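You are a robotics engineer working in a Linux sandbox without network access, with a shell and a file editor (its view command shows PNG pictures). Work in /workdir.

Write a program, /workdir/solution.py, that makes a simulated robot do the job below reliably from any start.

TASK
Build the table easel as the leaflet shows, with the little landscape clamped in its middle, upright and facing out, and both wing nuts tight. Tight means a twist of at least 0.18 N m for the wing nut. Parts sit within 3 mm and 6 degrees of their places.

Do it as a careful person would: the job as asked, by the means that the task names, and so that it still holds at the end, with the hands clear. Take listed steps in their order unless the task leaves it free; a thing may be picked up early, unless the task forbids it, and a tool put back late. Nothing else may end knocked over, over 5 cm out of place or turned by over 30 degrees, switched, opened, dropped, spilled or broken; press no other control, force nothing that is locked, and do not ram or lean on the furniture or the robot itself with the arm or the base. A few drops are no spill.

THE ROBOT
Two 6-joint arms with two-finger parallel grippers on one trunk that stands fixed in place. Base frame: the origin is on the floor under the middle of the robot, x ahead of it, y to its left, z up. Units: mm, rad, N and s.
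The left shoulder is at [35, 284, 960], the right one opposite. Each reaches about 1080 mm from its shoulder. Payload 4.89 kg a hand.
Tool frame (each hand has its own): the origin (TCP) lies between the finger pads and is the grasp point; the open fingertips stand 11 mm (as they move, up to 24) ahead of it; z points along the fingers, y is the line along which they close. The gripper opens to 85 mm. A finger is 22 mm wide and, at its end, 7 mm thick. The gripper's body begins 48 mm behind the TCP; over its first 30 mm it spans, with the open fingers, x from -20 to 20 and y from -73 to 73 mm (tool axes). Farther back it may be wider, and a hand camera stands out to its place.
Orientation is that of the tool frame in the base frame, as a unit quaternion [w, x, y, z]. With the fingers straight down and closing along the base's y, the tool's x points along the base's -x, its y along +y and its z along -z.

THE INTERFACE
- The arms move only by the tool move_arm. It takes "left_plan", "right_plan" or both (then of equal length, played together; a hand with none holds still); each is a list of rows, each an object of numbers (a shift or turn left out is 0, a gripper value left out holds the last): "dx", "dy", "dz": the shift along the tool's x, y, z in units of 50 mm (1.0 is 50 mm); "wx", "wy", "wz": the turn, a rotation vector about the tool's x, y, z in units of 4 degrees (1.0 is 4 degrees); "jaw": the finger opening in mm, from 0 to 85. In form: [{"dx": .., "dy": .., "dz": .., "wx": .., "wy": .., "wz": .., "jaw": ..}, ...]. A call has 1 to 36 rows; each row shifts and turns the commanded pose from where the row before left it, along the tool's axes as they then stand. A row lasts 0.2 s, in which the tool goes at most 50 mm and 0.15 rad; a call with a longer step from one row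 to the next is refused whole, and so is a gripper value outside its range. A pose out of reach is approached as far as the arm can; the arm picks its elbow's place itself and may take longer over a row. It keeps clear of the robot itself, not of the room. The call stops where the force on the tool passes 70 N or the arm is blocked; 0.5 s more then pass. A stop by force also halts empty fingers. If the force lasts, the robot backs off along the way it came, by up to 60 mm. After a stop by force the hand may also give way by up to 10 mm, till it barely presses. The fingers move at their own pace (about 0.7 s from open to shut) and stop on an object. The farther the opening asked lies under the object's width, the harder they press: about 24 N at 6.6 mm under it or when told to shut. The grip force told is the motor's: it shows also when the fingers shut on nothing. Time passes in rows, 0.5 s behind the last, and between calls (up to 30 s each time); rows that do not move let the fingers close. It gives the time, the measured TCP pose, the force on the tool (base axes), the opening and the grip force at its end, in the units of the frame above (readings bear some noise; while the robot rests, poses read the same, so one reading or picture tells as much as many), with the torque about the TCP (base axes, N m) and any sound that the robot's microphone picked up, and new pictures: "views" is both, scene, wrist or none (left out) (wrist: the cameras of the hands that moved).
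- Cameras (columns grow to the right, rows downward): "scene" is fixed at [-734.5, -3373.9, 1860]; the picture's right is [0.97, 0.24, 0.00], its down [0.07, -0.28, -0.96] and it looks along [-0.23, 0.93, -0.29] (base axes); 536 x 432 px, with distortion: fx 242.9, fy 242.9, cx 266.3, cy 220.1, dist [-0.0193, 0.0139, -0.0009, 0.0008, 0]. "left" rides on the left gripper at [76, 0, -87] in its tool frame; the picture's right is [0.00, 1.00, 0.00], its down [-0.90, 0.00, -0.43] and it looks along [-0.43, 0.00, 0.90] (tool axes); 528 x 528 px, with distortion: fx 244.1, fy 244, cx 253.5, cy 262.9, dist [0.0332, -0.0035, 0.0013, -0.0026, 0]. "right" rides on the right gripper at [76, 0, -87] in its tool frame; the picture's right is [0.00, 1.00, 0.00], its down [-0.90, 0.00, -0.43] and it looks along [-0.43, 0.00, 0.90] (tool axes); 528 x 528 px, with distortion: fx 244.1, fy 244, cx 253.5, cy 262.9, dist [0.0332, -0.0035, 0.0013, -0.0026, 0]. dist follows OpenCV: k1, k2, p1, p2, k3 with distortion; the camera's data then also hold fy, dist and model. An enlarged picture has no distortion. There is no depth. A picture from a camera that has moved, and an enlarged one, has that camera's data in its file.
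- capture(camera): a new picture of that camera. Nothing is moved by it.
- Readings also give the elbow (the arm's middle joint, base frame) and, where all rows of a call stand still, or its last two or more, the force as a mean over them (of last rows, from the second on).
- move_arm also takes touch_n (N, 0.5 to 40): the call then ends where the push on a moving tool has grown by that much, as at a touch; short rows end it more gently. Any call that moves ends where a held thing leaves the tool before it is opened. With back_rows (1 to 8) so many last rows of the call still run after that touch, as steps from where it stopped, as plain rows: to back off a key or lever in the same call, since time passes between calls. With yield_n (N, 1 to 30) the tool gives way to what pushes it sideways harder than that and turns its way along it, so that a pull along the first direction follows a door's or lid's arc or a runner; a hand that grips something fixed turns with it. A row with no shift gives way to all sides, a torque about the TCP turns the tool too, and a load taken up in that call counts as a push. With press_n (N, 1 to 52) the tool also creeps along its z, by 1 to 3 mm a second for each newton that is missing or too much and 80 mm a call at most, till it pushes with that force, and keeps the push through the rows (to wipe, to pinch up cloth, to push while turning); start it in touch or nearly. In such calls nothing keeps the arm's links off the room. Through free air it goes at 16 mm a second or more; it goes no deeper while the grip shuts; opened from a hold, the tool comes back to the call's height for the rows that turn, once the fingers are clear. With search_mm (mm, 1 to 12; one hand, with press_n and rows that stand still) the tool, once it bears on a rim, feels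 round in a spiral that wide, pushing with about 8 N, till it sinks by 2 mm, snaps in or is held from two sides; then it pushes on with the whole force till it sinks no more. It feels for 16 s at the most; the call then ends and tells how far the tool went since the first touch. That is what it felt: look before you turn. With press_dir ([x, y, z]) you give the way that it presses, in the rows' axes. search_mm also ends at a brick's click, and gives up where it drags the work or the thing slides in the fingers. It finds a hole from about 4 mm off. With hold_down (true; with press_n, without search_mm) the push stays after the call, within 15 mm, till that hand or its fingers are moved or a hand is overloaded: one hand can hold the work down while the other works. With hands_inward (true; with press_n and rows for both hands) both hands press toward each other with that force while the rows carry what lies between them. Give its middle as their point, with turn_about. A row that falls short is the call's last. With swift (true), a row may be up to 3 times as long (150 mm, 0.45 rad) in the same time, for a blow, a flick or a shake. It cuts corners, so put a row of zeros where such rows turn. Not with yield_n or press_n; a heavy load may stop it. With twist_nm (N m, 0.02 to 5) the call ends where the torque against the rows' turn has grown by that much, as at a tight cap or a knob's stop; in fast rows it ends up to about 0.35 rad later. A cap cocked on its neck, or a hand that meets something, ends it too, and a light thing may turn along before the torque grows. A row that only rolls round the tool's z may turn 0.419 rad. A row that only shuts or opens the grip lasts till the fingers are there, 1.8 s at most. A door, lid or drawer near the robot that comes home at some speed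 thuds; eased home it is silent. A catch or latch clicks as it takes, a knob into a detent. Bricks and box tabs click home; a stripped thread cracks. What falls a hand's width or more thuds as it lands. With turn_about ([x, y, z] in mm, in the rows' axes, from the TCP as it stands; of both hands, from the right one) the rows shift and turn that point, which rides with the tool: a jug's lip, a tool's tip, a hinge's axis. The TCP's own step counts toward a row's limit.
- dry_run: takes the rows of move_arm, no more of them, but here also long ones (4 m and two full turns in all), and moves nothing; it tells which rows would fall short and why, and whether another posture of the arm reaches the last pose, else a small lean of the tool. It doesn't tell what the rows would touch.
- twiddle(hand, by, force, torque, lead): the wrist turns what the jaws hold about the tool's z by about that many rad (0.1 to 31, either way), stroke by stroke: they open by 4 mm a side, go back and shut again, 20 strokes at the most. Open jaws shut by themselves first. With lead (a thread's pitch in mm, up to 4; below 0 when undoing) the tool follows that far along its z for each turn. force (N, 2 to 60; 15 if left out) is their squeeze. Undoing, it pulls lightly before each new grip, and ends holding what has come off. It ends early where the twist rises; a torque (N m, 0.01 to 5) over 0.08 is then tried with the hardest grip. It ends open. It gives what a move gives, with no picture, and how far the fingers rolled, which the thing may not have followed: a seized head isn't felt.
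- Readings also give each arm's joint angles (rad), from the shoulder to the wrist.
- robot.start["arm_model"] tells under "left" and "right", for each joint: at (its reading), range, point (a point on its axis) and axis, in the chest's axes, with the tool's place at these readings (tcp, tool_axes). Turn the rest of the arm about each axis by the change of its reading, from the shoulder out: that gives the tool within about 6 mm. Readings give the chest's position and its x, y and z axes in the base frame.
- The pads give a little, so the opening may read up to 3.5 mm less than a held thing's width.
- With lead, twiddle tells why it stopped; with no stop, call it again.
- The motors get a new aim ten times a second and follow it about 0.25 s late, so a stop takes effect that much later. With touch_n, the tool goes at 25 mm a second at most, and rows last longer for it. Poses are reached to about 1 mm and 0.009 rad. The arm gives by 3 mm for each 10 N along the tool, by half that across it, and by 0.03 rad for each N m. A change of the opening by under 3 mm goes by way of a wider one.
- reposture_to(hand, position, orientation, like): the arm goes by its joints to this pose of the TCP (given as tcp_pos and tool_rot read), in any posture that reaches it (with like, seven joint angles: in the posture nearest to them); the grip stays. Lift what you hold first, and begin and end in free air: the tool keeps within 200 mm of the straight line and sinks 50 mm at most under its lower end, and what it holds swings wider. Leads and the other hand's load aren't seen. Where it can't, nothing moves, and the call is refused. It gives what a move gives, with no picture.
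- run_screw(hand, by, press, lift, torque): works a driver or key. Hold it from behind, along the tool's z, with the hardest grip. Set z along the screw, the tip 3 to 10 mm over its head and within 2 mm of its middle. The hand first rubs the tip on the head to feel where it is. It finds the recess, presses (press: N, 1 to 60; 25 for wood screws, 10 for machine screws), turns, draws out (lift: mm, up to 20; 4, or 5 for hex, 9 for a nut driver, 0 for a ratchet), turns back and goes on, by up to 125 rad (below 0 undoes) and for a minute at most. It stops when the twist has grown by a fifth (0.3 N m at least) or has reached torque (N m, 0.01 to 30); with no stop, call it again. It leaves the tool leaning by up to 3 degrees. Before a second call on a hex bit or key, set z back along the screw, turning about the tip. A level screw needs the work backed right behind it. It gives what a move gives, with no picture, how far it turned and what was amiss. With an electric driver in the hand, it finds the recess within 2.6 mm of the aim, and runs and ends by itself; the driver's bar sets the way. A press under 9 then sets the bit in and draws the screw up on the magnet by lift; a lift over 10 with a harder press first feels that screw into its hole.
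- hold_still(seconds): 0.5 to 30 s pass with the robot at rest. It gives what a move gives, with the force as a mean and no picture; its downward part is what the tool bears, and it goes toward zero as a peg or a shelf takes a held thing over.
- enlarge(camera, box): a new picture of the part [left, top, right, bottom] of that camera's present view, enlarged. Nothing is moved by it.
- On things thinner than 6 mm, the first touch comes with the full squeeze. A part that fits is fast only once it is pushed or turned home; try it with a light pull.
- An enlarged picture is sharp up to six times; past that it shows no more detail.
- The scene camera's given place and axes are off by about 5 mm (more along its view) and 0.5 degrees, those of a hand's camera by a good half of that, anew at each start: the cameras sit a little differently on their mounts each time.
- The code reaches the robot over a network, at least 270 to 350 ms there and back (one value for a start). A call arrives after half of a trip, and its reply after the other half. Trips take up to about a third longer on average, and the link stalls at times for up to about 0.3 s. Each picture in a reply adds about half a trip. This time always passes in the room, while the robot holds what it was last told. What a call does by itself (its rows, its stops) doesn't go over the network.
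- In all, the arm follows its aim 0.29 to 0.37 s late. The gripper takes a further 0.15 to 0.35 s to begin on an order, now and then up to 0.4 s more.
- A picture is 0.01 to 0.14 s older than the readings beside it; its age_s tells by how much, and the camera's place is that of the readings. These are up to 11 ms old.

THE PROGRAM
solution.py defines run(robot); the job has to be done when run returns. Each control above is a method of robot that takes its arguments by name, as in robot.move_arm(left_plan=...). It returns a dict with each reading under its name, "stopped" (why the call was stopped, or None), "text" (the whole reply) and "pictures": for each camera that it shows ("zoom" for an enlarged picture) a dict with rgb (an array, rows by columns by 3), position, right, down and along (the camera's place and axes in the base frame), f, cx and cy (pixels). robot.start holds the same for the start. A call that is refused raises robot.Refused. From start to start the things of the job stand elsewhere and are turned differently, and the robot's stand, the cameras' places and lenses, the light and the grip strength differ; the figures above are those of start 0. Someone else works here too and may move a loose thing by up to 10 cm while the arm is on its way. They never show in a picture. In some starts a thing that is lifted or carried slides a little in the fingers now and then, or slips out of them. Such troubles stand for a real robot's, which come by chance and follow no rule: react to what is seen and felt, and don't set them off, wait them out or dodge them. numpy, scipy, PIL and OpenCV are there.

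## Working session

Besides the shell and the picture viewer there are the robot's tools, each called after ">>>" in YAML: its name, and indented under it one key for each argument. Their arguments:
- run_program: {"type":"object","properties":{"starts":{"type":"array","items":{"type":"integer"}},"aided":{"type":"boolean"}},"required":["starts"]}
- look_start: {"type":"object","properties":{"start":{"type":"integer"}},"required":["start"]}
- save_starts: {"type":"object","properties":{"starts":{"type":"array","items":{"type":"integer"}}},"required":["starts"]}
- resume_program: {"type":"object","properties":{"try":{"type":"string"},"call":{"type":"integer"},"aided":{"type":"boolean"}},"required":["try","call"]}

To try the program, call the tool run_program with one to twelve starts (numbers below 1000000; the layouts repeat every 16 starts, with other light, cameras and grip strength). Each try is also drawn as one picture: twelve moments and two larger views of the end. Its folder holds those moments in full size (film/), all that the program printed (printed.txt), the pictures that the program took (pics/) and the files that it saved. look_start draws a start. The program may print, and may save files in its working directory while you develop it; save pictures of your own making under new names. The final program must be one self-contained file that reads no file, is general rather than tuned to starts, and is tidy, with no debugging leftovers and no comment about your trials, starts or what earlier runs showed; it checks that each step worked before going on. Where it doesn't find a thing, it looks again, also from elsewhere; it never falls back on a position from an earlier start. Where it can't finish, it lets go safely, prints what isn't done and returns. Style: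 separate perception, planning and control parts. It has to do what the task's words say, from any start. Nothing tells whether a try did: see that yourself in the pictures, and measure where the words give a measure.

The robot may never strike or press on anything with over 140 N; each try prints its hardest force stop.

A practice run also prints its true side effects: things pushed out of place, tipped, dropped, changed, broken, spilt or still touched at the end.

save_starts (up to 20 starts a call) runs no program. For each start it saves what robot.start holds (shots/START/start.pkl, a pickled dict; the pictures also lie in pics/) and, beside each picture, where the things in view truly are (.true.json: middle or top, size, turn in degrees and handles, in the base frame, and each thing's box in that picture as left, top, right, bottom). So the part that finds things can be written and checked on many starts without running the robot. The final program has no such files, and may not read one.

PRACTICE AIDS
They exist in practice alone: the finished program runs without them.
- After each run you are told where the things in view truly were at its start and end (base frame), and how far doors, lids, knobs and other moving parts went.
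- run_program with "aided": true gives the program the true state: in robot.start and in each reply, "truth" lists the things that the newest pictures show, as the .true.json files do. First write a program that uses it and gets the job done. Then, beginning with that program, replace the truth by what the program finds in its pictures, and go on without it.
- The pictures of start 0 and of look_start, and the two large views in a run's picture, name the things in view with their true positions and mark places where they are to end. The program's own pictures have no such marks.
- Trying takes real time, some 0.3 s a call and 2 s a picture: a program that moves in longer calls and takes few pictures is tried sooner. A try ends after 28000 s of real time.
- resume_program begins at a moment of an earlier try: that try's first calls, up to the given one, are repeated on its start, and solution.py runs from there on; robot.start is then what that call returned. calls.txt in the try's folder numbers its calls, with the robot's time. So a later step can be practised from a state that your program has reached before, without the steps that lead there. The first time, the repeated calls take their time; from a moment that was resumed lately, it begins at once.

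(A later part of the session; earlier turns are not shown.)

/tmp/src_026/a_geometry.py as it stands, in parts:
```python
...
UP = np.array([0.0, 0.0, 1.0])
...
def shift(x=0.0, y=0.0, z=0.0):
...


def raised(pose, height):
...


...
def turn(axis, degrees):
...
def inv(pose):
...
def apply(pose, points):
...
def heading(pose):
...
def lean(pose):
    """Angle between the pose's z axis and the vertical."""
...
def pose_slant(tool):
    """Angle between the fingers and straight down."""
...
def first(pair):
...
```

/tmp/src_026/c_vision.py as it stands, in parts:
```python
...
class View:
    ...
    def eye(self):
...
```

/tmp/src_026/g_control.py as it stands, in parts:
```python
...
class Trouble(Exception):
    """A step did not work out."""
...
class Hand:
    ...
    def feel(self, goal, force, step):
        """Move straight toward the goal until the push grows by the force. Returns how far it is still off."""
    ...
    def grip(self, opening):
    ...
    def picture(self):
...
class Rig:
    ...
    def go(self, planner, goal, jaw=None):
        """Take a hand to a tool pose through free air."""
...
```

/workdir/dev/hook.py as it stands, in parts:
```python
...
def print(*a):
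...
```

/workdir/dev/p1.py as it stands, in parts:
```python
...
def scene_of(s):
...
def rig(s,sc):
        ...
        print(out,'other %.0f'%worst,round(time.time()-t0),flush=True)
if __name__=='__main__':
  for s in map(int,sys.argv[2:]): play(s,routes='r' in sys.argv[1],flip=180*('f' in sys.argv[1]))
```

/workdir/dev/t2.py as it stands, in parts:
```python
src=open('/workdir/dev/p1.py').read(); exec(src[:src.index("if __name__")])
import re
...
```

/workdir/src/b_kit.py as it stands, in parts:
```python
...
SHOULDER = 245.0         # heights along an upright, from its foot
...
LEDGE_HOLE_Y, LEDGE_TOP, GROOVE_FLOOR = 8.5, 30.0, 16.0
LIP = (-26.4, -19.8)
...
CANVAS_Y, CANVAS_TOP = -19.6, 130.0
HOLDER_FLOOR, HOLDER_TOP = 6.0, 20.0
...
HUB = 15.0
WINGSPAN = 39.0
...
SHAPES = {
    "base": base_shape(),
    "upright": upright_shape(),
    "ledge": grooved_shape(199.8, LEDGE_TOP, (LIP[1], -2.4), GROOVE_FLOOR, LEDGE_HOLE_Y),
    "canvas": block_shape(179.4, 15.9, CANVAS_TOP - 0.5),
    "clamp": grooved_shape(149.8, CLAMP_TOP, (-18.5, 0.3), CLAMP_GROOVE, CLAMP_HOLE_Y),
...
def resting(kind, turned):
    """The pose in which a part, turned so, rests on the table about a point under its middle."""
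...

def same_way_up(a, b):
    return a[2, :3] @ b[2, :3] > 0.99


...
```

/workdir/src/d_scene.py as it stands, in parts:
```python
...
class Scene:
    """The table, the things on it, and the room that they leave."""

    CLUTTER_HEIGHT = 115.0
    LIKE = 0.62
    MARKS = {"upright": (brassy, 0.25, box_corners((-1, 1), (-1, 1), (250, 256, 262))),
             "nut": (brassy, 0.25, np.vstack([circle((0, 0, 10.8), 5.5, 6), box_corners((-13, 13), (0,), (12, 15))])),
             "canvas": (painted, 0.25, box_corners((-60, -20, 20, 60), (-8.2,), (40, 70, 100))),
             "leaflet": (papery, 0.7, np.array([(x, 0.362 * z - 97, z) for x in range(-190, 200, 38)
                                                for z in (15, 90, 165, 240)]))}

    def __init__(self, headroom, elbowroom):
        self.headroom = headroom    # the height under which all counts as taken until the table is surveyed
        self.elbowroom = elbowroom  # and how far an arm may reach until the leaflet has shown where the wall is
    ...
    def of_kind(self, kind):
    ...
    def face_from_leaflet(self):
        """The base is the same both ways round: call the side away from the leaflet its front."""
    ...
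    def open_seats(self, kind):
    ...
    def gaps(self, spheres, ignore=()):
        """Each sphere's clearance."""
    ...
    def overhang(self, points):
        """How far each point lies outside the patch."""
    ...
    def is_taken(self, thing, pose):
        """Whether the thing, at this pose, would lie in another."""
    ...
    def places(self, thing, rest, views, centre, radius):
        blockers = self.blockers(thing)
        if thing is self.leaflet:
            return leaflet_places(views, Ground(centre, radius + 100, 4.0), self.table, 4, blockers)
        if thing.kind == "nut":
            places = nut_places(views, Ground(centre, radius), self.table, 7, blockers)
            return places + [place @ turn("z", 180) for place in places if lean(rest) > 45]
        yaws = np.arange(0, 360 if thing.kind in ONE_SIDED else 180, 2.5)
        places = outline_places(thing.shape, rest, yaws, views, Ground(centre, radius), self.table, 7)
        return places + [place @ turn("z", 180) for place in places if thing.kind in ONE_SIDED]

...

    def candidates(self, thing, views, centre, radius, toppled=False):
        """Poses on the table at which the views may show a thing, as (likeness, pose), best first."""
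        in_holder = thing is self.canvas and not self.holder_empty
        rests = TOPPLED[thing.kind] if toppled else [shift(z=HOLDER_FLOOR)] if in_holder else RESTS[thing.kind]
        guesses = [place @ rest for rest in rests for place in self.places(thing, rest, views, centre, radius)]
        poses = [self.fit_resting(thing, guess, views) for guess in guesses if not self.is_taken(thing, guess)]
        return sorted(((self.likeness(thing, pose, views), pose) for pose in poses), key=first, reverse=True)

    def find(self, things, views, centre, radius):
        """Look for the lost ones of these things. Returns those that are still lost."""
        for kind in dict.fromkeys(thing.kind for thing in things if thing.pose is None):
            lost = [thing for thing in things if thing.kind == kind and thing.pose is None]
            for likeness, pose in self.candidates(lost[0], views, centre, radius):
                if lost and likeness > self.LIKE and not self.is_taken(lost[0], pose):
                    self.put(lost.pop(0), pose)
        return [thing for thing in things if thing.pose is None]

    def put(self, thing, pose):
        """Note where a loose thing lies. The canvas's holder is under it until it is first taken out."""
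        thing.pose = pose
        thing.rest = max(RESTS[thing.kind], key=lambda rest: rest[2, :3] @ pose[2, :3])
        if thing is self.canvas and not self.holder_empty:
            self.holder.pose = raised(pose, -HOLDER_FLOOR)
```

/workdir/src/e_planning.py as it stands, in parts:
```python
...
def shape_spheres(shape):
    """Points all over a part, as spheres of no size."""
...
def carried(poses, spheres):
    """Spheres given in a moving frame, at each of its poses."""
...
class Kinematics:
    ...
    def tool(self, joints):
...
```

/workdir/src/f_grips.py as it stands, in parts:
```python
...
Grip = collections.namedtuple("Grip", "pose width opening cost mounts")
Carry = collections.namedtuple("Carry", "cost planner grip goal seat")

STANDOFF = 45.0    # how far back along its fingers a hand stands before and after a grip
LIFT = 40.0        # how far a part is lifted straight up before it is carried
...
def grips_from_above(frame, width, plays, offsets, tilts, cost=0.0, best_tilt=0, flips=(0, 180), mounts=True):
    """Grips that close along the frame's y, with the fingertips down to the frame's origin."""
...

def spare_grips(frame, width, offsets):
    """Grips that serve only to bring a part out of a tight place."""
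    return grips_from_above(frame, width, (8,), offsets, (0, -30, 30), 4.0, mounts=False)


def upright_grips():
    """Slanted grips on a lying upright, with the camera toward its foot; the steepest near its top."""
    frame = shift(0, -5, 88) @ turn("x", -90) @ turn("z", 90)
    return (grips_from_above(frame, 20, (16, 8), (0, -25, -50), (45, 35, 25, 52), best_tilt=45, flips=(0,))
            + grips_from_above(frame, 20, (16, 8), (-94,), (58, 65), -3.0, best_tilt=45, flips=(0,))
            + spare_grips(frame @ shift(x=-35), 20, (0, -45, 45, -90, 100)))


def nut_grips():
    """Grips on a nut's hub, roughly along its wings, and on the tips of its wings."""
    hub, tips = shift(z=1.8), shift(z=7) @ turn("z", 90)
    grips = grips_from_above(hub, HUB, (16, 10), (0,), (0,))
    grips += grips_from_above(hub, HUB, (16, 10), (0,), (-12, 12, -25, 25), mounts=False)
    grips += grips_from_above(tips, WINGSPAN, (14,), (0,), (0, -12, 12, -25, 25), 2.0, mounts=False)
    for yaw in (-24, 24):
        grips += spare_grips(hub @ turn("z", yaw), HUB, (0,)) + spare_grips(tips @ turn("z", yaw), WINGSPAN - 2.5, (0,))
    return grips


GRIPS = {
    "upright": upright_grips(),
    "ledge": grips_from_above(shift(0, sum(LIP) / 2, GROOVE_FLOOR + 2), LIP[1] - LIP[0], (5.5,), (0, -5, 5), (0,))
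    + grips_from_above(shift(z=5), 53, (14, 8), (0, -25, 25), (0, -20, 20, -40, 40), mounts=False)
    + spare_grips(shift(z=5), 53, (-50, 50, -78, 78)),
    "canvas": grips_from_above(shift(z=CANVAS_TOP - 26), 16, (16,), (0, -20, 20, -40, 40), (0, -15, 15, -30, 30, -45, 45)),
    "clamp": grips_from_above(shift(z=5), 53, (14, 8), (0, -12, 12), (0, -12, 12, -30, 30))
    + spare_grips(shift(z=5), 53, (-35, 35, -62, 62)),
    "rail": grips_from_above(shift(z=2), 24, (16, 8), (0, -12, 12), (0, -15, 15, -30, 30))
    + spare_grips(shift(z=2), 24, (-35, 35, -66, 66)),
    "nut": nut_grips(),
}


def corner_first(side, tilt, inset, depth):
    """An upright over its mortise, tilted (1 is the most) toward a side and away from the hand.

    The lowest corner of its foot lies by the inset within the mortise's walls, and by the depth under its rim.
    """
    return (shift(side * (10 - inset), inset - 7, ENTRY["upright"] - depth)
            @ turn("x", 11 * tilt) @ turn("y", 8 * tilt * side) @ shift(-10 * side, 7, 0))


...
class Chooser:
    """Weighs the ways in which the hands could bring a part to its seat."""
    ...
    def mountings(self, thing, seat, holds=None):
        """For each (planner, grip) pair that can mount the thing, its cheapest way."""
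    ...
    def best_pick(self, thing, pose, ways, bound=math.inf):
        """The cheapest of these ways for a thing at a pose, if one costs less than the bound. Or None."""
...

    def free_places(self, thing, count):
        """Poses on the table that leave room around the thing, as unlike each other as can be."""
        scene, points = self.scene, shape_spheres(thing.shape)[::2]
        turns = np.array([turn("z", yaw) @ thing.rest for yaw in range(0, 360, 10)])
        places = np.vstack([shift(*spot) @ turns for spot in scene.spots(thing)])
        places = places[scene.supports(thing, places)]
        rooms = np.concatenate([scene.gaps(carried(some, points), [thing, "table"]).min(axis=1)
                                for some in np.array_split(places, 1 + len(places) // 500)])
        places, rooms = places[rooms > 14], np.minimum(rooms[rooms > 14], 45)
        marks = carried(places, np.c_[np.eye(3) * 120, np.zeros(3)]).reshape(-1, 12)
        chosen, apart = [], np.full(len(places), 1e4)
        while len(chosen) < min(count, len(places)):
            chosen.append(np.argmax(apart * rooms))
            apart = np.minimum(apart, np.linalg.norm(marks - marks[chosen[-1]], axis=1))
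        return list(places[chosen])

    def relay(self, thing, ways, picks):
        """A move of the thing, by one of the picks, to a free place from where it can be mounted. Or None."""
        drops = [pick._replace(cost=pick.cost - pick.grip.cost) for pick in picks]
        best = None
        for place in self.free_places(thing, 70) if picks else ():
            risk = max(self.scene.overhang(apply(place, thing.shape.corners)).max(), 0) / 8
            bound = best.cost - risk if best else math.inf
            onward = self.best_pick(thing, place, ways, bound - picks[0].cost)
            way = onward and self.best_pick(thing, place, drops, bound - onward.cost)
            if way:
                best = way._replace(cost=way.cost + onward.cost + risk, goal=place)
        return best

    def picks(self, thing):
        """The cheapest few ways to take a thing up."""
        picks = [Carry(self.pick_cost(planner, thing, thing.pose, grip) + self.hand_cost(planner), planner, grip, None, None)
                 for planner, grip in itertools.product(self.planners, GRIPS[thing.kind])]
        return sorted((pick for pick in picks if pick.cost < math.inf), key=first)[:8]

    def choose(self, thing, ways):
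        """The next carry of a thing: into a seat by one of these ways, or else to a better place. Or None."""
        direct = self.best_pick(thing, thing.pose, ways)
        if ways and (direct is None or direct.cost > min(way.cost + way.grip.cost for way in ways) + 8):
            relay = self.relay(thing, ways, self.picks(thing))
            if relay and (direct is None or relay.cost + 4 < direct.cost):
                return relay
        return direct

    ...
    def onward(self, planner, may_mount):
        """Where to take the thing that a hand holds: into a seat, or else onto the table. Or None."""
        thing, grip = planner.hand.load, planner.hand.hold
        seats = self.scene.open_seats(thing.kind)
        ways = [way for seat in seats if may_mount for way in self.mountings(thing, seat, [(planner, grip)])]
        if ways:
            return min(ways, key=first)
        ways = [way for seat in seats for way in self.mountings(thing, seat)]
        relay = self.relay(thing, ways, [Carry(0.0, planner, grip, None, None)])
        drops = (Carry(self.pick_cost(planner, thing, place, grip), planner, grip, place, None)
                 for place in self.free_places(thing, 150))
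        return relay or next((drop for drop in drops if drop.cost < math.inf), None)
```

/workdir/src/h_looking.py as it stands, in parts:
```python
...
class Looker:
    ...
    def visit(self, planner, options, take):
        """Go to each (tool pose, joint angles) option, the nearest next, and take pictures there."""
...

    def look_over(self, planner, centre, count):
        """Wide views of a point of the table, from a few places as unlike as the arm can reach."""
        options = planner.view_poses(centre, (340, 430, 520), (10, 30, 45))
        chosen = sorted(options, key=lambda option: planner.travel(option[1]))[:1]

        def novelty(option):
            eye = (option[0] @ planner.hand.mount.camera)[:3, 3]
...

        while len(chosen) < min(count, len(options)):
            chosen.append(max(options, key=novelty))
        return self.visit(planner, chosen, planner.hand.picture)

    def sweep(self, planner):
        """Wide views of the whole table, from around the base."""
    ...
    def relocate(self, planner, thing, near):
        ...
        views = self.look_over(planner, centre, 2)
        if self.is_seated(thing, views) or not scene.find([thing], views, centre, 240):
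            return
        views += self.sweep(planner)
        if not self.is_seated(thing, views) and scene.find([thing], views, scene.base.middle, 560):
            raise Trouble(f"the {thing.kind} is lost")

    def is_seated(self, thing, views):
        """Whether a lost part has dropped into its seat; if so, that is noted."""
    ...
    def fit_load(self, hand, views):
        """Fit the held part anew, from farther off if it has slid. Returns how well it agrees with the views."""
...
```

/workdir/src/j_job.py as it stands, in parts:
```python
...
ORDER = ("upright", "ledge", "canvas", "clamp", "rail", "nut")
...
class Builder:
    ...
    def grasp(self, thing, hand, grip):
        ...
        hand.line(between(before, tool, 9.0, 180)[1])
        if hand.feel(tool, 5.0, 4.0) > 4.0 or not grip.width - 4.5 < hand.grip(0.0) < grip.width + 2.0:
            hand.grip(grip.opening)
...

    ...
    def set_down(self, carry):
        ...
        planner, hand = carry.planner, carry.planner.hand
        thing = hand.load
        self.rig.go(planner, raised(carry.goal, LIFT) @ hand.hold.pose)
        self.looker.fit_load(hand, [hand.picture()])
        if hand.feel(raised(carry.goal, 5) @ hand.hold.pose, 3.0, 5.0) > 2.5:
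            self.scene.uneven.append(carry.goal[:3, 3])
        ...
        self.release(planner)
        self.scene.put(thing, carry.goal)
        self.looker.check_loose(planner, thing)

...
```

```bash
cd /workdir; python3 - <<'E'
def sub(f,a,b,n=1):
    s=open(f).read(); assert s.count(a)>=1,(f,a); open(f,'w').write(s.replace(a,b,n))
s=open('src/b_kit.py').read()
a=s.index('def same_way_up')
s=s[:a]+'''def bar_rests(kind, rolls):
    """A bar rolled over by these angles, and standing on either end."""
    return [resting(kind, turned) for turned in [turn("x", roll) for roll in rolls] + [turn("y", 90), turn("y", -90)]]


# How each thing may rest on the table: as it should, and toppled.
RESTS = {kind: [np.eye(4)] for kind in SHAPES}
RESTS["upright"] = [shift(0, SHOULDER / 2, 7) @ turn("x", 90)]
RESTS["canvas"] += [shift(z=HOLDER_FLOOR), shift(z=HOLDER_TOP)]
TOPPLED = collections.defaultdict(list, {
    "ledge": bar_rests("ledge", (180, 90, -90)),
    "clamp": bar_rests("clamp", (180, 90, -90)),
    "rail": bar_rests("rail", (90,)),
    "nut": [resting("nut", turn("x", tilt) @ turn("z", roll)) for tilt, roll in ((90, 16.5), (90, -16.5), (126, 0))],
})
ONE_SIDED = ("upright", "ledge", "canvas", "clamp")


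def nearest_rest(kind, pose):
    return max(RESTS[kind] + TOPPLED[kind], key=lambda rest: rest[2, :3] @ pose[2, :3])


def settled(kind, pose, table=0.0):
    """The pose in which a part comes to rest on the table when it is let go in this one."""
    rest = nearest_rest(kind, pose)
    frame = pose @ inv(rest)
    return shift(*frame[:2, 3], table) @ turn("z", heading(frame)) @ rest
'''
open('src/b_kit.py','w').write(s)

sub('src/d_scene.py','''        thing.rest = max(RESTS[thing.kind], key=lambda rest: rest[2, :3] @ pose[2, :3])
''','''        thing.rest = nearest_rest(thing.kind, pose)
''')
sub('src/d_scene.py','''            return places + [place @ turn("z", 180) for place in places if lean(rest) > 45]
''','''            yaws = (0,) if lean(rest) < 45 else (-30, 0, 30, 150, 180, 210)
            return [place @ turn("z", yaw) for place in places for yaw in yaws]
''')
sub('src/d_scene.py','''    def candidates(self, thing, views, centre, radius, toppled=False):
        """Poses on the table at which the views may show a thing, as (likeness, pose), best first."""
        in_holder = thing is self.canvas and not self.holder_empty
        rests = TOPPLED[thing.kind] if toppled else [shift(z=HOLDER_FLOOR)] if in_holder else RESTS[thing.kind]
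''','''    def candidates(self, thing, views, centre, radius, rests=None):
        """Poses on the table at which the views may show a thing, as (likeness, pose), best first."""
        if rests is None:
            rests = [shift(z=HOLDER_FLOOR)] if thing is self.canvas and not self.holder_empty else RESTS[thing.kind]
''')
sub('src/d_scene.py','''    def find(self, things''','''    def suspects(self, thing, views, centre, radius):
        """The best candidate at each place for a thing that may have toppled, as (likeness, pose), best first.

        A toppled bar shows fewer edges, and so fits the views more easily: it has to fit by a margin.
        """
        found = self.candidates(thing, views, centre, radius)
        if not found or found[0][0] < self.SURE:
            margin = 0.0 if thing.kind == "nut" else 0.1
            found += [(likeness - margin, pose) for likeness, pose
                      in self.candidates(thing, views, centre, radius, TOPPLED[thing.kind])]
        best, middles = [], []
        for likeness, pose in sorted(found, key=first, reverse=True):
            middle = apply(pose, thing.shape.corners.mean(axis=0))
            if not self.is_taken(thing, pose) and all(np.linalg.norm(middle - other) > 30 for other in middles):
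                best.append((likeness, pose))
                middles.append(middle)
        return best

    def find(self, things''')
sub('src/d_scene.py','''    LIKE = 0.62
''','''    LIKE, SURE = 0.62, 0.86    # likenesses that tell a thing, and that it has not toppled
''')
# --- flips
sub('src/f_grips.py','''Carry = collections.namedtuple("Carry", "cost planner grip goal seat")
''','''Carry = collections.namedtuple("Carry", "cost planner grip goal seat")
Flip = collections.namedtuple("Flip", "rest grips release")
''')
sub('src/f_grips.py','''def corner_first(''','''def leaning_grips(frame, width, offsets, slants):
    """Grips with the hand leaning toward the frame's -x, and its camera on either side."""
    return [grip for flip, sign in ((0, 1), (180, -1)) for grip in
            grips_from_above(frame, width, (9,), offsets, sign * np.array(slants), flips=(flip,), mounts=False)]


def nut_flips():
    """A toppled nut is pinched at its wing tips, and let go on its side or so that it falls onto its foot."""
    flips = []
    for rest, tilt in itertools.product(TOPPLED["nut"], (15, 28, 90)):
        release = resting("nut", turn("x", tilt - lean(rest)) @ rest)
        frame = inv(rest) @ shift(0, apply(rest, (0, 0, 14.5))[1], 0.3) @ turn("z", 90)
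        grips = leaning_grips(frame, WINGSPAN - 1, (3,), (0, 12, 24, 35, 48, 60))
        if tilt < lean(rest) - 10:
            flips.append(Flip(rest, [grip for grip in grips if pose_slant(release @ grip.pose) < 66], raised(release, 2)))
    return flips


def bar_flips(kind):
    """A toppled bar is stood on its end, and from there laid down the right way up."""
    flips = []
    for rest, yaw in itertools.product(RESTS[kind] + TOPPLED[kind][:-2], (0, 180)):
        lying = turn("z", yaw) @ rest
        on_end = resting(kind, turn("y", 90) @ lying)
        width = np.ptp(apply(lying, SHAPES[kind].corners)[:, 1])
        grips = leaning_grips(inv(lying) @ shift(z=3), width, (-20, -45), (30, 40, 50, 60))
        flips.append(Flip(on_end, grips, lying) if rest is RESTS[kind][0] else Flip(lying, grips, on_end))
    return flips


FLIPS = {"nut": nut_flips(), **{kind: bar_flips(kind) for kind in ("ledge", "clamp", "rail")}}


def flips_from(kind, pose):
    """The ways to turn a part on from this pose; none if it is the right way up."""
    return [flip for flip in FLIPS.get(kind, ()) if nearest_rest(kind, flip.rest) is nearest_rest(kind, pose)]


def corner_first(''')
s=open('src/f_grips.py').read()
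s=s.replace('''    def free_places(self, thing, count):
        """Poses on the table that leave room around the thing, as unlike each other as can be."""
        scene, points = self.scene, shape_spheres(thing.shape)[::2]
        turns = np.array([turn("z", yaw) @ thing.rest for yaw in range(0, 360, 10)])''','''    def free_places(self, thing, rest, count):
        """Poses on the table that leave room around the thing, as unlike each other as can be."""
        scene, points = self.scene, shape_spheres(thing.shape)[::2]
        turns = np.array([turn("z", yaw) @ rest for yaw in range(0, 360, 10)])''')
s=s.replace('''    def relay(self, thing, ways, picks):
        """A move of the thing, by one of the picks, to a free place from where it can be mounted. Or None."""''','''    def relay(self, thing, ways, picks, release):
        """A move of the thing, by one of the picks, to a free place from where one of the ways leads on. Or None."""''')
s=s.replace('''self.free_places(thing, 70) if picks''','''self.free_places(thing, release, 70) if picks''')
s=s.replace('''            onward = self.best_pick(thing, place, ways, bound - picks[0].cost)''','''            onward = self.best_pick(thing, settled(thing.kind, place, self.scene.table), ways, bound - picks[0].cost)''')
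s=s.replace('''    def picks(self, thing):
        """The cheapest few ways to take a thing up."""''','''    def picks(self, thing, grips):
        """The cheapest few ways to take a thing up."""''')
s=s.replace('''                 for planner, grip in itertools.product(self.planners, GRIPS[thing.kind])]
        return sorted''','''                 for planner, grip in itertools.product(self.planners, grips)]
        return sorted''')
s=s.replace('''    def choose(self, thing, ways):
        """The next carry of a thing: into a seat by one of these ways, or else to a better place. Or None."""
''','''    def righting(self, thing, ways):
        """The cheapest carry that turns a toppled thing the right way up, or halfway there. Or None."""
        carries = []
        for flip in flips_from(thing.kind, thing.pose):
            grips = [grip for later in flips_from(thing.kind, flip.release) for grip in later.grips]
            detours = [Carry(8.0, planner, grip, None, None) for planner in self.planners for grip in grips or GRIPS[thing.kind]]
            carries.append(self.relay(thing, detours if grips else ways + detours, self.picks(thing, flip.grips), flip.release))
        return min(filter(None, carries), key=first, default=None)

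    def choose(self, thing, ways):
        """The next carry of a thing: into a seat by one of these ways, or else to a better place. Or None."""
        if flips_from(thing.kind, thing.pose):
            return self.righting(thing, ways)
''')
s=s.replace('''relay = self.relay(thing, ways, self.picks(thing))''','''relay = self.relay(thing, ways, self.picks(thing, GRIPS[thing.kind]), thing.rest)''')
s=s.replace('''self.relay(thing, ways, [Carry(0.0, planner, grip, None, None)])''','''self.relay(thing, ways, [Carry(0.0, planner, grip, None, None)], thing.rest)''')
s=s.replace('''self.free_places(thing, 150))''','''self.free_places(thing, thing.rest, 150))''')
open('src/f_grips.py','w').write(s)
sub('src/j_job.py','self.scene.put(thing, carry.goal)','self.scene.put(thing, settled(thing.kind, carry.goal, self.scene.table))')
# --- looking
sub('src/h_looking.py','''    def look_over(self, planner, centre, count):
        """Wide views of a point of the table, from a few places as unlike as the arm can reach."""''','''    def look_over(self, planner, centre, count, take=None):
        """Views of a point of the table, wide unless told otherwise, from a few places as unlike as the arm can reach."""''')
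sub('src/h_looking.py','''        return self.visit(planner, chosen, planner.hand.picture)

    def sweep''','''        return self.visit(planner, chosen, take or planner.hand.picture)

    def sweep''')
sub('src/h_looking.py','''        if self.is_seated(thing, views) or not scene.find([thing], views, centre, 240):
            return
        views += self.sweep(planner)
        if not self.is_seated(thing, views) and scene.find([thing], views, scene.base.middle, 560):
            raise Trouble(f"the {thing.kind} is lost")
''','''        if self.is_seated(thing, views) or self.examine(planner, thing, views, centre, 240):
            return
        views += self.sweep(planner)
        if not self.is_seated(thing, views) and not self.examine(planner, thing, views, scene.base.middle, 560):
            raise Trouble(f"the {thing.kind} is lost")

    def examine(self, planner, thing, views, centre, radius):
        """Go through the places where the views may show a lost thing, from close by if in doubt.

        Returns whether the thing was found.
        """
        scene = self.scene
        for likeness, pose in scene.suspects(thing, views, centre, radius)[:3]:
            if 0.3 < likeness < 0.76 or likeness > 0.3 and flips_from(thing.kind, pose):
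                corners = apply(pose, thing.shape.corners)
                middle, size = corners.mean(axis=0), np.ptp(corners, axis=0).max()
                close = self.look_over(planner, middle, 2, functools.partial(planner.hand.close_up, corners, 25.0))
                likeness, pose = (close and scene.suspects(thing, close, middle, 25 + size * 0.6) or [(0.0, None)])[0]
            if likeness > scene.LIKE:
                scene.put(thing, pose)
                return True
        return False
''')
E
cat > dev/p3.py <<'E'
exec(open('/workdir/dev/p1.py').read().split("if __name__")[0])
rng=np.random.default_rng(1)
for s in map(int,sys.argv[2:]):
    sc=scene_of(s); pl=rig(s,sc); ch=Chooser(sc,pl); sc.face_from_leaflet()
    for p in pl: p.hand.joints=p.PARKED; p.hand.aim=p.arm.tool(p.PARKED)
    for kind in ORDER:
        if kind in sys.argv[1]:
          th=sc.of_kind(kind)[0]; seat=sc.open_seats(kind)[0]; ways=ch.mountings(th,seat); home=th.pose
          for rest in TOPPLED[kind][:3 if kind=='nut' else 2 if kind=='ledge' else 1]:
            for rep in range(2):
                places=[p for p in ch.free_places(th,rest,40) if np.linalg.norm(p[:2,3]-sc.base.pose[:2,3])<280]; sc.put(th,places[rng.integers(len(places))]); out=f'{s} {kind} lean {lean(rest):.0f} at {th.pose[:2,3].round()}: '; t0=time.time()
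                for k in range(4):
                    c=ch.choose(th,ways)
                    if c is None: out+='NONE'; break
                    out+='%s %.1f s%.0f'%(c.planner.hand.side[0],c.cost,pose_slant(th.pose@c.grip.pose))
                    if c.seat is not None: out+=' seat'; break
                    out+='->s%.0f l%.0f | '%(pose_slant(c.goal@c.grip.pose),lean(c.goal)); sc.put(th,settled(kind,c.goal,sc.table))
                print(out,'%.0fs'%(time.time()-t0),flush=True)
          sc.put(th,home)
        sc.holder_empty|=kind=='canvas'
        if kind!='nut':
            for th in sc.of_kind(kind): th.seat=sc.open_seats(kind)[0]; th.pose=sc.base.pose@th.seat
E
export OMP_NUM_THREADS=1; (timeout 570 python3 dev/p3.py nut,ledge 0 2 > /tmp/a.txt 2>&1 &); timeout 570 python3 dev/p3.py nut,ledge 5 8 > /tmp/b.txt 2>&1; while pgrep -f "dev/p3.py" >/dev/null; do sleep 2; done; cat /tmp/a.txt /tmp/b.txt
```

```text
0 ledge lean 180 at [457.  23.]: r 15.7 s30->s60 l90 | r 11.5 s40->s50 l0 | r 5.4 s0 seat 7s
0 ledge lean 180 at [479.  89.]: r 15.7 s30->s60 l90 | r 9.9 s60->s30 l0 | r 5.4 s0 seat 7s
0 ledge lean 90 at [451. 104.]: r 15.7 s30->s60 l90 | r 9.2 s60->s30 l0 | r 5.4 s0 seat 7s
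0 ledge lean 90 at [ 689. -164.]: r 17.3 s30->s60 l90 | r 9.2 s60->s30 l0 | r 5.4 s0 seat 7s
0 nut lean 90 at [487. -38.]: r 0.4 s0->s62 l28 | r 0.2 s0 seat 5s
0 nut lean 90 at [492.  72.]: r 0.4 s0->s62 l28 | r 0.2 s0 seat 6s
0 nut lean 90 at [426.  -3.]: r 1.4 s12->s50 l28 | r 0.2 s0 seat 7s
0 nut lean 90 at [510. 115.]: r 0.4 s0->s62 l28 | r 0.2 s0 seat 3s
0 nut lean 126 at [529. 177.]: r 3.3 s35->s63 l28 | r 0.2 s0 seat 7s
0 nut lean 126 at [ 826. -135.]: r 8.4 s0->s36 l90 | r 0.4 s0->s62 l28 | r 0.2 s0 seat 10s
2 ledge lean 180 at [ 459. -285.]: l 19.2 s30->s60 l90 | r 11.8 s60->s30 l0 | r 7.7 s20->s20 l0 | r 5.4 s0 seat 12s
2 ledge lean 180 at [ 283. -483.]: r 18.5 s40->s50 l90 | l 12.4 s60->s30 l0 | r 5.5 s0 seat 8s
2 ledge lean 90 at [ 405. -273.]: r 15.7 s30->s60 l90 | r 11.2 s50->s40 l0 | r 5.4 s0 seat 7s
2 ledge lean 90 at [ 330. -446.]: NONE 0s
2 nut lean 90 at [ 516. -239.]: l 5.0 s12->s50 l28 | r 0.8 s0 seat 8s
2 nut lean 90 at [ 453. -673.]: r 2.1 s12->s50 l28 | r 0.9 s0 seat 7s
2 nut lean 90 at [ 567. -495.]: NONE 0s
2 nut lean 90 at [ 270. -368.]: NONE 0s
2 nut lean 126 at [ 520. -245.]: r 3.9 s35->s63 l28 | r 0.7 s0 seat 9s
2 nut lean 126 at [ 564. -436.]: NONE 0s
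5 ledge lean 180 at [592. -82.]: r 15.7 s30->s60 l90 | r 11.4 s40->s50 l0 | r 5.4 s0 seat 6s
5 ledge lean 180 at [460.  50.]: r 15.7 s30->s60 l90 | r 11.4 s40->s50 l0 | r 5.4 s0 seat 7s
5 ledge lean 90 at [423.  75.]: r 15.7 s30->s60 l90 | r 9.2 s60->s30 l0 | r 5.4 s0 seat 9s
5 ledge lean 90 at [531. 168.]: r 15.7 s30->s60 l90 | r 10.0 s50->s40 l0 | r 5.4 s0 seat 8s
5 nut lean 90 at [491. -58.]: r 0.8 s0->s62 l28 | r 0.6 s0 seat 4s
5 nut lean 90 at [439. 107.]: r 0.8 s0->s62 l28 | r 0.6 s0 seat 5s
5 nut lean 90 at [442. -24.]: r 0.8 s0->s62 l28 | r 0.6 s0 seat 2s
5 nut lean 90 at [656. -28.]: r 4.1 s12->s63 l15 | r 0.6 s0 seat 2s
5 nut lean 126 at [478. -55.]: r 3.8 s35->s63 l28 | r 0.6 s0 seat 5s
5 nut lean 126 at [652. -36.]: NONE 0s
8 ledge lean 180 at [ 332. -456.]: r 17.1 s40->s50 l90 | l 13.9 s60->s30 l0 | r 5.4 s0 seat 11s
8 ledge lean 180 at [ 354. -566.]: r 16.2 s30->s60 l90 | l 13.0 s60->s30 l0 | r 5.4 s0 seat 9s
8 ledge lean 90 at [ 319. -419.]: r 16.2 s30->s60 l90 | r 11.1 s60->s30 l0 | r 7.3 s0 seat 6s
8 ledge lean 90 at [ 295. -453.]: r 18.2 s60->s30 l90 | r 12.7 s40->s50 l0 | r 6.5 s0 seat 7s
8 nut lean 90 at [ 440. -531.]: NONE 0s
8 nut lean 90 at [ 278. -413.]: r 4.3 s24->s51 l15 | r 0.5 s0 seat 3s
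8 nut lean 90 at [ 285. -491.]: r 3.8 s35->s40 l15 | r 0.5 s0 seat 2s
8 nut lean 90 at [ 603. -528.]: NONE 0s
8 nut lean 126 at [ 294. -523.]: NONE 0s
8 nut lean 126 at [ 373. -285.]: r 4.7 s48->s63 l15 | r 0.5 s0 seat 6s
```

```bash
cd /workdir; python3 - <<'E'
def sub(f,a,b,n=1):
    s=open(f).read(); assert s.count(a)>=1,(f,a); open(f,'w').write(s.replace(a,b,n))
s=open('src/f_grips.py').read()
a=s.index('def spare_grips('); b=s.index('def leaning_grips')
s=s[:a]+'''def upright_grips():
    """Slanted grips on a lying upright, with the camera toward its foot; the steepest near its top."""
    frame = shift(0, -5, 88) @ turn("x", -90) @ turn("z", 90)
    return (grips_from_above(frame, 20, (16, 8), (0, -25, -50), (45, 35, 25, 52), best_tilt=45, flips=(0,))
            + grips_from_above(frame, 20, (16, 8), (-94,), (58, 65), -3.0, best_tilt=45, flips=(0,)))


def nut_grips():
    """Grips on a nut's hub, roughly along its wings, and on the tips of its wings."""
    hub, tips = shift(z=1.8), shift(z=7) @ turn("z", 90)
    return (grips_from_above(hub, HUB, (16, 10), (0,), (0,))
            + grips_from_above(hub, HUB, (16, 10), (0,), (-12, 12, -25, 25), mounts=False)
            + grips_from_above(tips, WINGSPAN, (14,), (0,), (0, -12, 12, -25, 25), 2.0, mounts=False))


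GRIPS = {
    "upright": upright_grips(),
    "ledge": grips_from_above(shift(0, sum(LIP) / 2, GROOVE_FLOOR + 2), LIP[1] - LIP[0], (5.5,), (0, -5, 5), (0,))
    + grips_from_above(shift(z=5), 53, (14, 8), (0, -25, 25), (0, -20, 20, -40, 40), mounts=False),
    "canvas": grips_from_above(shift(z=CANVAS_TOP - 26), 16, (16,), (0, -20, 20, -40, 40), (0, -15, 15, -30, 30, -45, 45)),
    "clamp": grips_from_above(shift(z=5), 53, (14, 8), (0, -12, 12), (0, -12, 12, -30, 30)),
    "rail": grips_from_above(shift(z=2), 24, (16, 8), (0, -12, 12), (0, -15, 15, -30, 30)),
    "nut": nut_grips(),
}


def grabs(kind, rest):
    """Any grips on a part that lies low on the table. They serve only to bring it out of a tight place."""
    grips = []
    for yaw in range(0, 180, 30):
        lying = turn("z", yaw) @ rest
        length, width, height = np.ptp(apply(lying, SHAPES[kind].corners), axis=0)
        if max(width, height) < 60:
            offsets = (0,) if kind == "nut" else length * np.array([-0.38, -0.13, 0.13, 0.38])
            grips += grips_from_above(inv(lying) @ shift(z=1.8), width, (8,), offsets, (0, -25, 25, -50, 50), 5.0, mounts=False)
    return grips


'''+s[b:]
s=s.replace('''        carries = []
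        for flip in flips_from(thing.kind, thing.pose):
            grips = [grip for later in flips_from(thing.kind, flip.release) for grip in later.grips]
            detours = [Carry(8.0, planner, grip, None, None) for planner in self.planners for grip in grips or GRIPS[thing.kind]]
            carries.append(self.relay(thing, detours if grips else ways + detours, self.picks(thing, flip.grips), flip.release))
        return min(filter(None, carries), key=first, default=None)

    def choose(self, thing, ways):
        """The next carry of a thing: into a seat by one of these ways, or else to a better place. Or None."""
        if flips_from(thing.kind, thing.pose):
            return self.righting(thing, ways)
''','''        carries = [self.relay(thing, self.sequels(thing.kind, flip.release, ways), self.picks(thing, flip.grips), flip.release)
                   for flip in flips_from(thing.kind, thing.pose)]
        return min(filter(None, carries), key=first, default=None)

    def sequels(self, kind, release, ways):
        """What can follow when a part is let go so: a flip, or else these ways into a seat or a move on the table."""
        flips = flips_from(kind, release)
        grips = [grip for flip in flips for grip in flip.grips] or GRIPS[kind]
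        return [Carry(8.0, planner, grip, None, None) for planner in self.planners for grip in grips] + ([] if flips else ways)

    def choose(self, thing, ways):
        """The next carry of a thing, or None."""
        carry = self.righting(thing, ways) if flips_from(thing.kind, thing.pose) else self.forwarding(thing, ways)
        return carry or self.relay(thing, self.sequels(thing.kind, thing.rest, ways),
                                   self.picks(thing, grabs(thing.kind, thing.rest)), thing.rest)

    def forwarding(self, thing, ways):
        """The cheapest carry of a thing: into a seat by one of these ways, or else to a better place. Or None."""
''')
open('src/f_grips.py','w').write(s)
sub('src/j_job.py','''        if hand.feel(tool, 5.0, 4.0) > 4.0 or not grip.width - 4.5 < hand.grip(0.0) < grip.width + 2.0:''','''        least = HUB / 2 if thing.kind == "nut" and not grip.mounts else grip.width - 4.5
        if hand.feel(tool, 5.0, 4.0) > 4.0 or not least < hand.grip(0.0) < grip.width + 2.0:''')
sub('src/j_job.py','''        thing = hand.load
        self.rig.go(planner, raised(carry.goal, LIFT) @ hand.hold.pose)
        self.looker.fit_load(hand, [hand.picture()])
''','''        thing, hold = hand.load, hand.hold
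        self.rig.go(planner, raised(carry.goal, LIFT) @ hold.pose)
        if self.looker.fit_load(hand, [hand.picture()]) < 0.5:
            hand.hold = hold
''')
E
cat > dev/p4.py <<'E'
exec(open('/workdir/dev/p1.py').read().split("if __name__")[0])
rng=np.random.default_rng(1)
for s in map(int,sys.argv[1:]):
    sc=scene_of(s); pl=rig(s,sc); ch=Chooser(sc,pl); sc.face_from_leaflet(); sc.holder_empty=True
    for p in pl: p.hand.joints=p.PARKED; p.hand.aim=p.arm.tool(p.PARKED)
    for kind in ORDER[:-1]:
        for th in sc.of_kind(kind): th.seat=sc.open_seats(kind)[0]; th.pose=sc.base.pose@th.seat
    th=sc.of_kind('nut')[0]; sc.of_kind('nut')[1].pose=None; res=[]; t0=time.time()
    while len(res)<60:
        rest=(RESTS['nut']*2+TOPPLED['nut'])[rng.integers(5)]; xy=rng.uniform(-190,190,2)
        pose=sc.base.pose@shift(*xy)@turn('z',rng.uniform(0,360))@rest; th.pose=None
        if sc.gaps(carried(pose[None],shape_spheres(th.shape)),['table']).min()<2 or sc.overhang(pose[:3,3])>40: continue
        sc.put(th,pose); fl=flips_from('nut',pose)
        a=bool(ch.picks(th,[g for f in fl for g in f.grips] or GRIPS['nut'])); g=a or bool(ch.picks(th,grabs('nut',th.rest)))
        res.append((a,g,xy.round(),round(sc.gaps(np.r_[pose[:3,3]+8*UP,0][None],[th,'table'])[0])))
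    print(s,'direct',sum(r[0] for r in res),'with grabs',sum(r[1] for r in res),'of 60',[(*map(int,r[2]),r[3]) for r in res if not r[1]],round(time.time()-t0),flush=True)
E
export OMP_NUM_THREADS=1; (timeout 570 python3 dev/p4.py 0 2 3 > /tmp/a.txt 2>&1 &); timeout 570 python3 dev/p4.py 5 8 11 > /tmp/b.txt 2>&1; while pgrep -f "dev/p4.py" >/dev/null; do sleep 2; done; cat /tmp/a.txt /tmp/b.txt
```

```text
0 direct 37 with grabs 52 of 60 [(-47, -30, 10), (111, 99, 10), (54, -45, 25), (116, 50, 12), (24, -43, 23), (176, 15, 12), (113, 65, 17), (57, 40, 20)] 38
2 direct 39 with grabs 49 of 60 [(65, 73, 22), (57, 32, 18), (-23, 50, 26), (-43, 43, 23), (119, -13, 15), (16, -38, 21), (-23, -32, 12), (176, 100, 17), (-80, 107, 17), (67, 83, 9), (183, 88, 24)] 33
3 direct 41 with grabs 47 of 60 [(-52, -80, 35), (39, 53, 33), (-103, 103, 11), (-63, -69, 15), (-69, 91, 5), (47, 31, 11), (-100, 114, 17), (115, -38, 9), (-49, 80, 29), (-117, -50, 13), (-116, -70, 11), (-17, 38, 23), (6, 104, 17)] 29
5 direct 38 with grabs 53 of 60 [(-47, -30, 10), (111, 99, 10), (54, -45, 25), (116, 50, 12), (24, -43, 23), (113, 65, 17), (57, 40, 20)] 42
8 direct 42 with grabs 50 of 60 [(65, 73, 22), (57, 32, 18), (-43, 43, 23), (119, -13, 15), (16, -38, 21), (-23, -32, 12), (-130, 98, 32), (176, 100, 17), (-80, 107, 17), (67, 83, 9)] 30
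11 direct 38 with grabs 53 of 60 [(114, 149, 16), (-52, -80, 35), (-6, -54, 34), (-63, -69, 15), (47, 31, 11), (115, -38, 9), (-117, -50, 13)] 25
```

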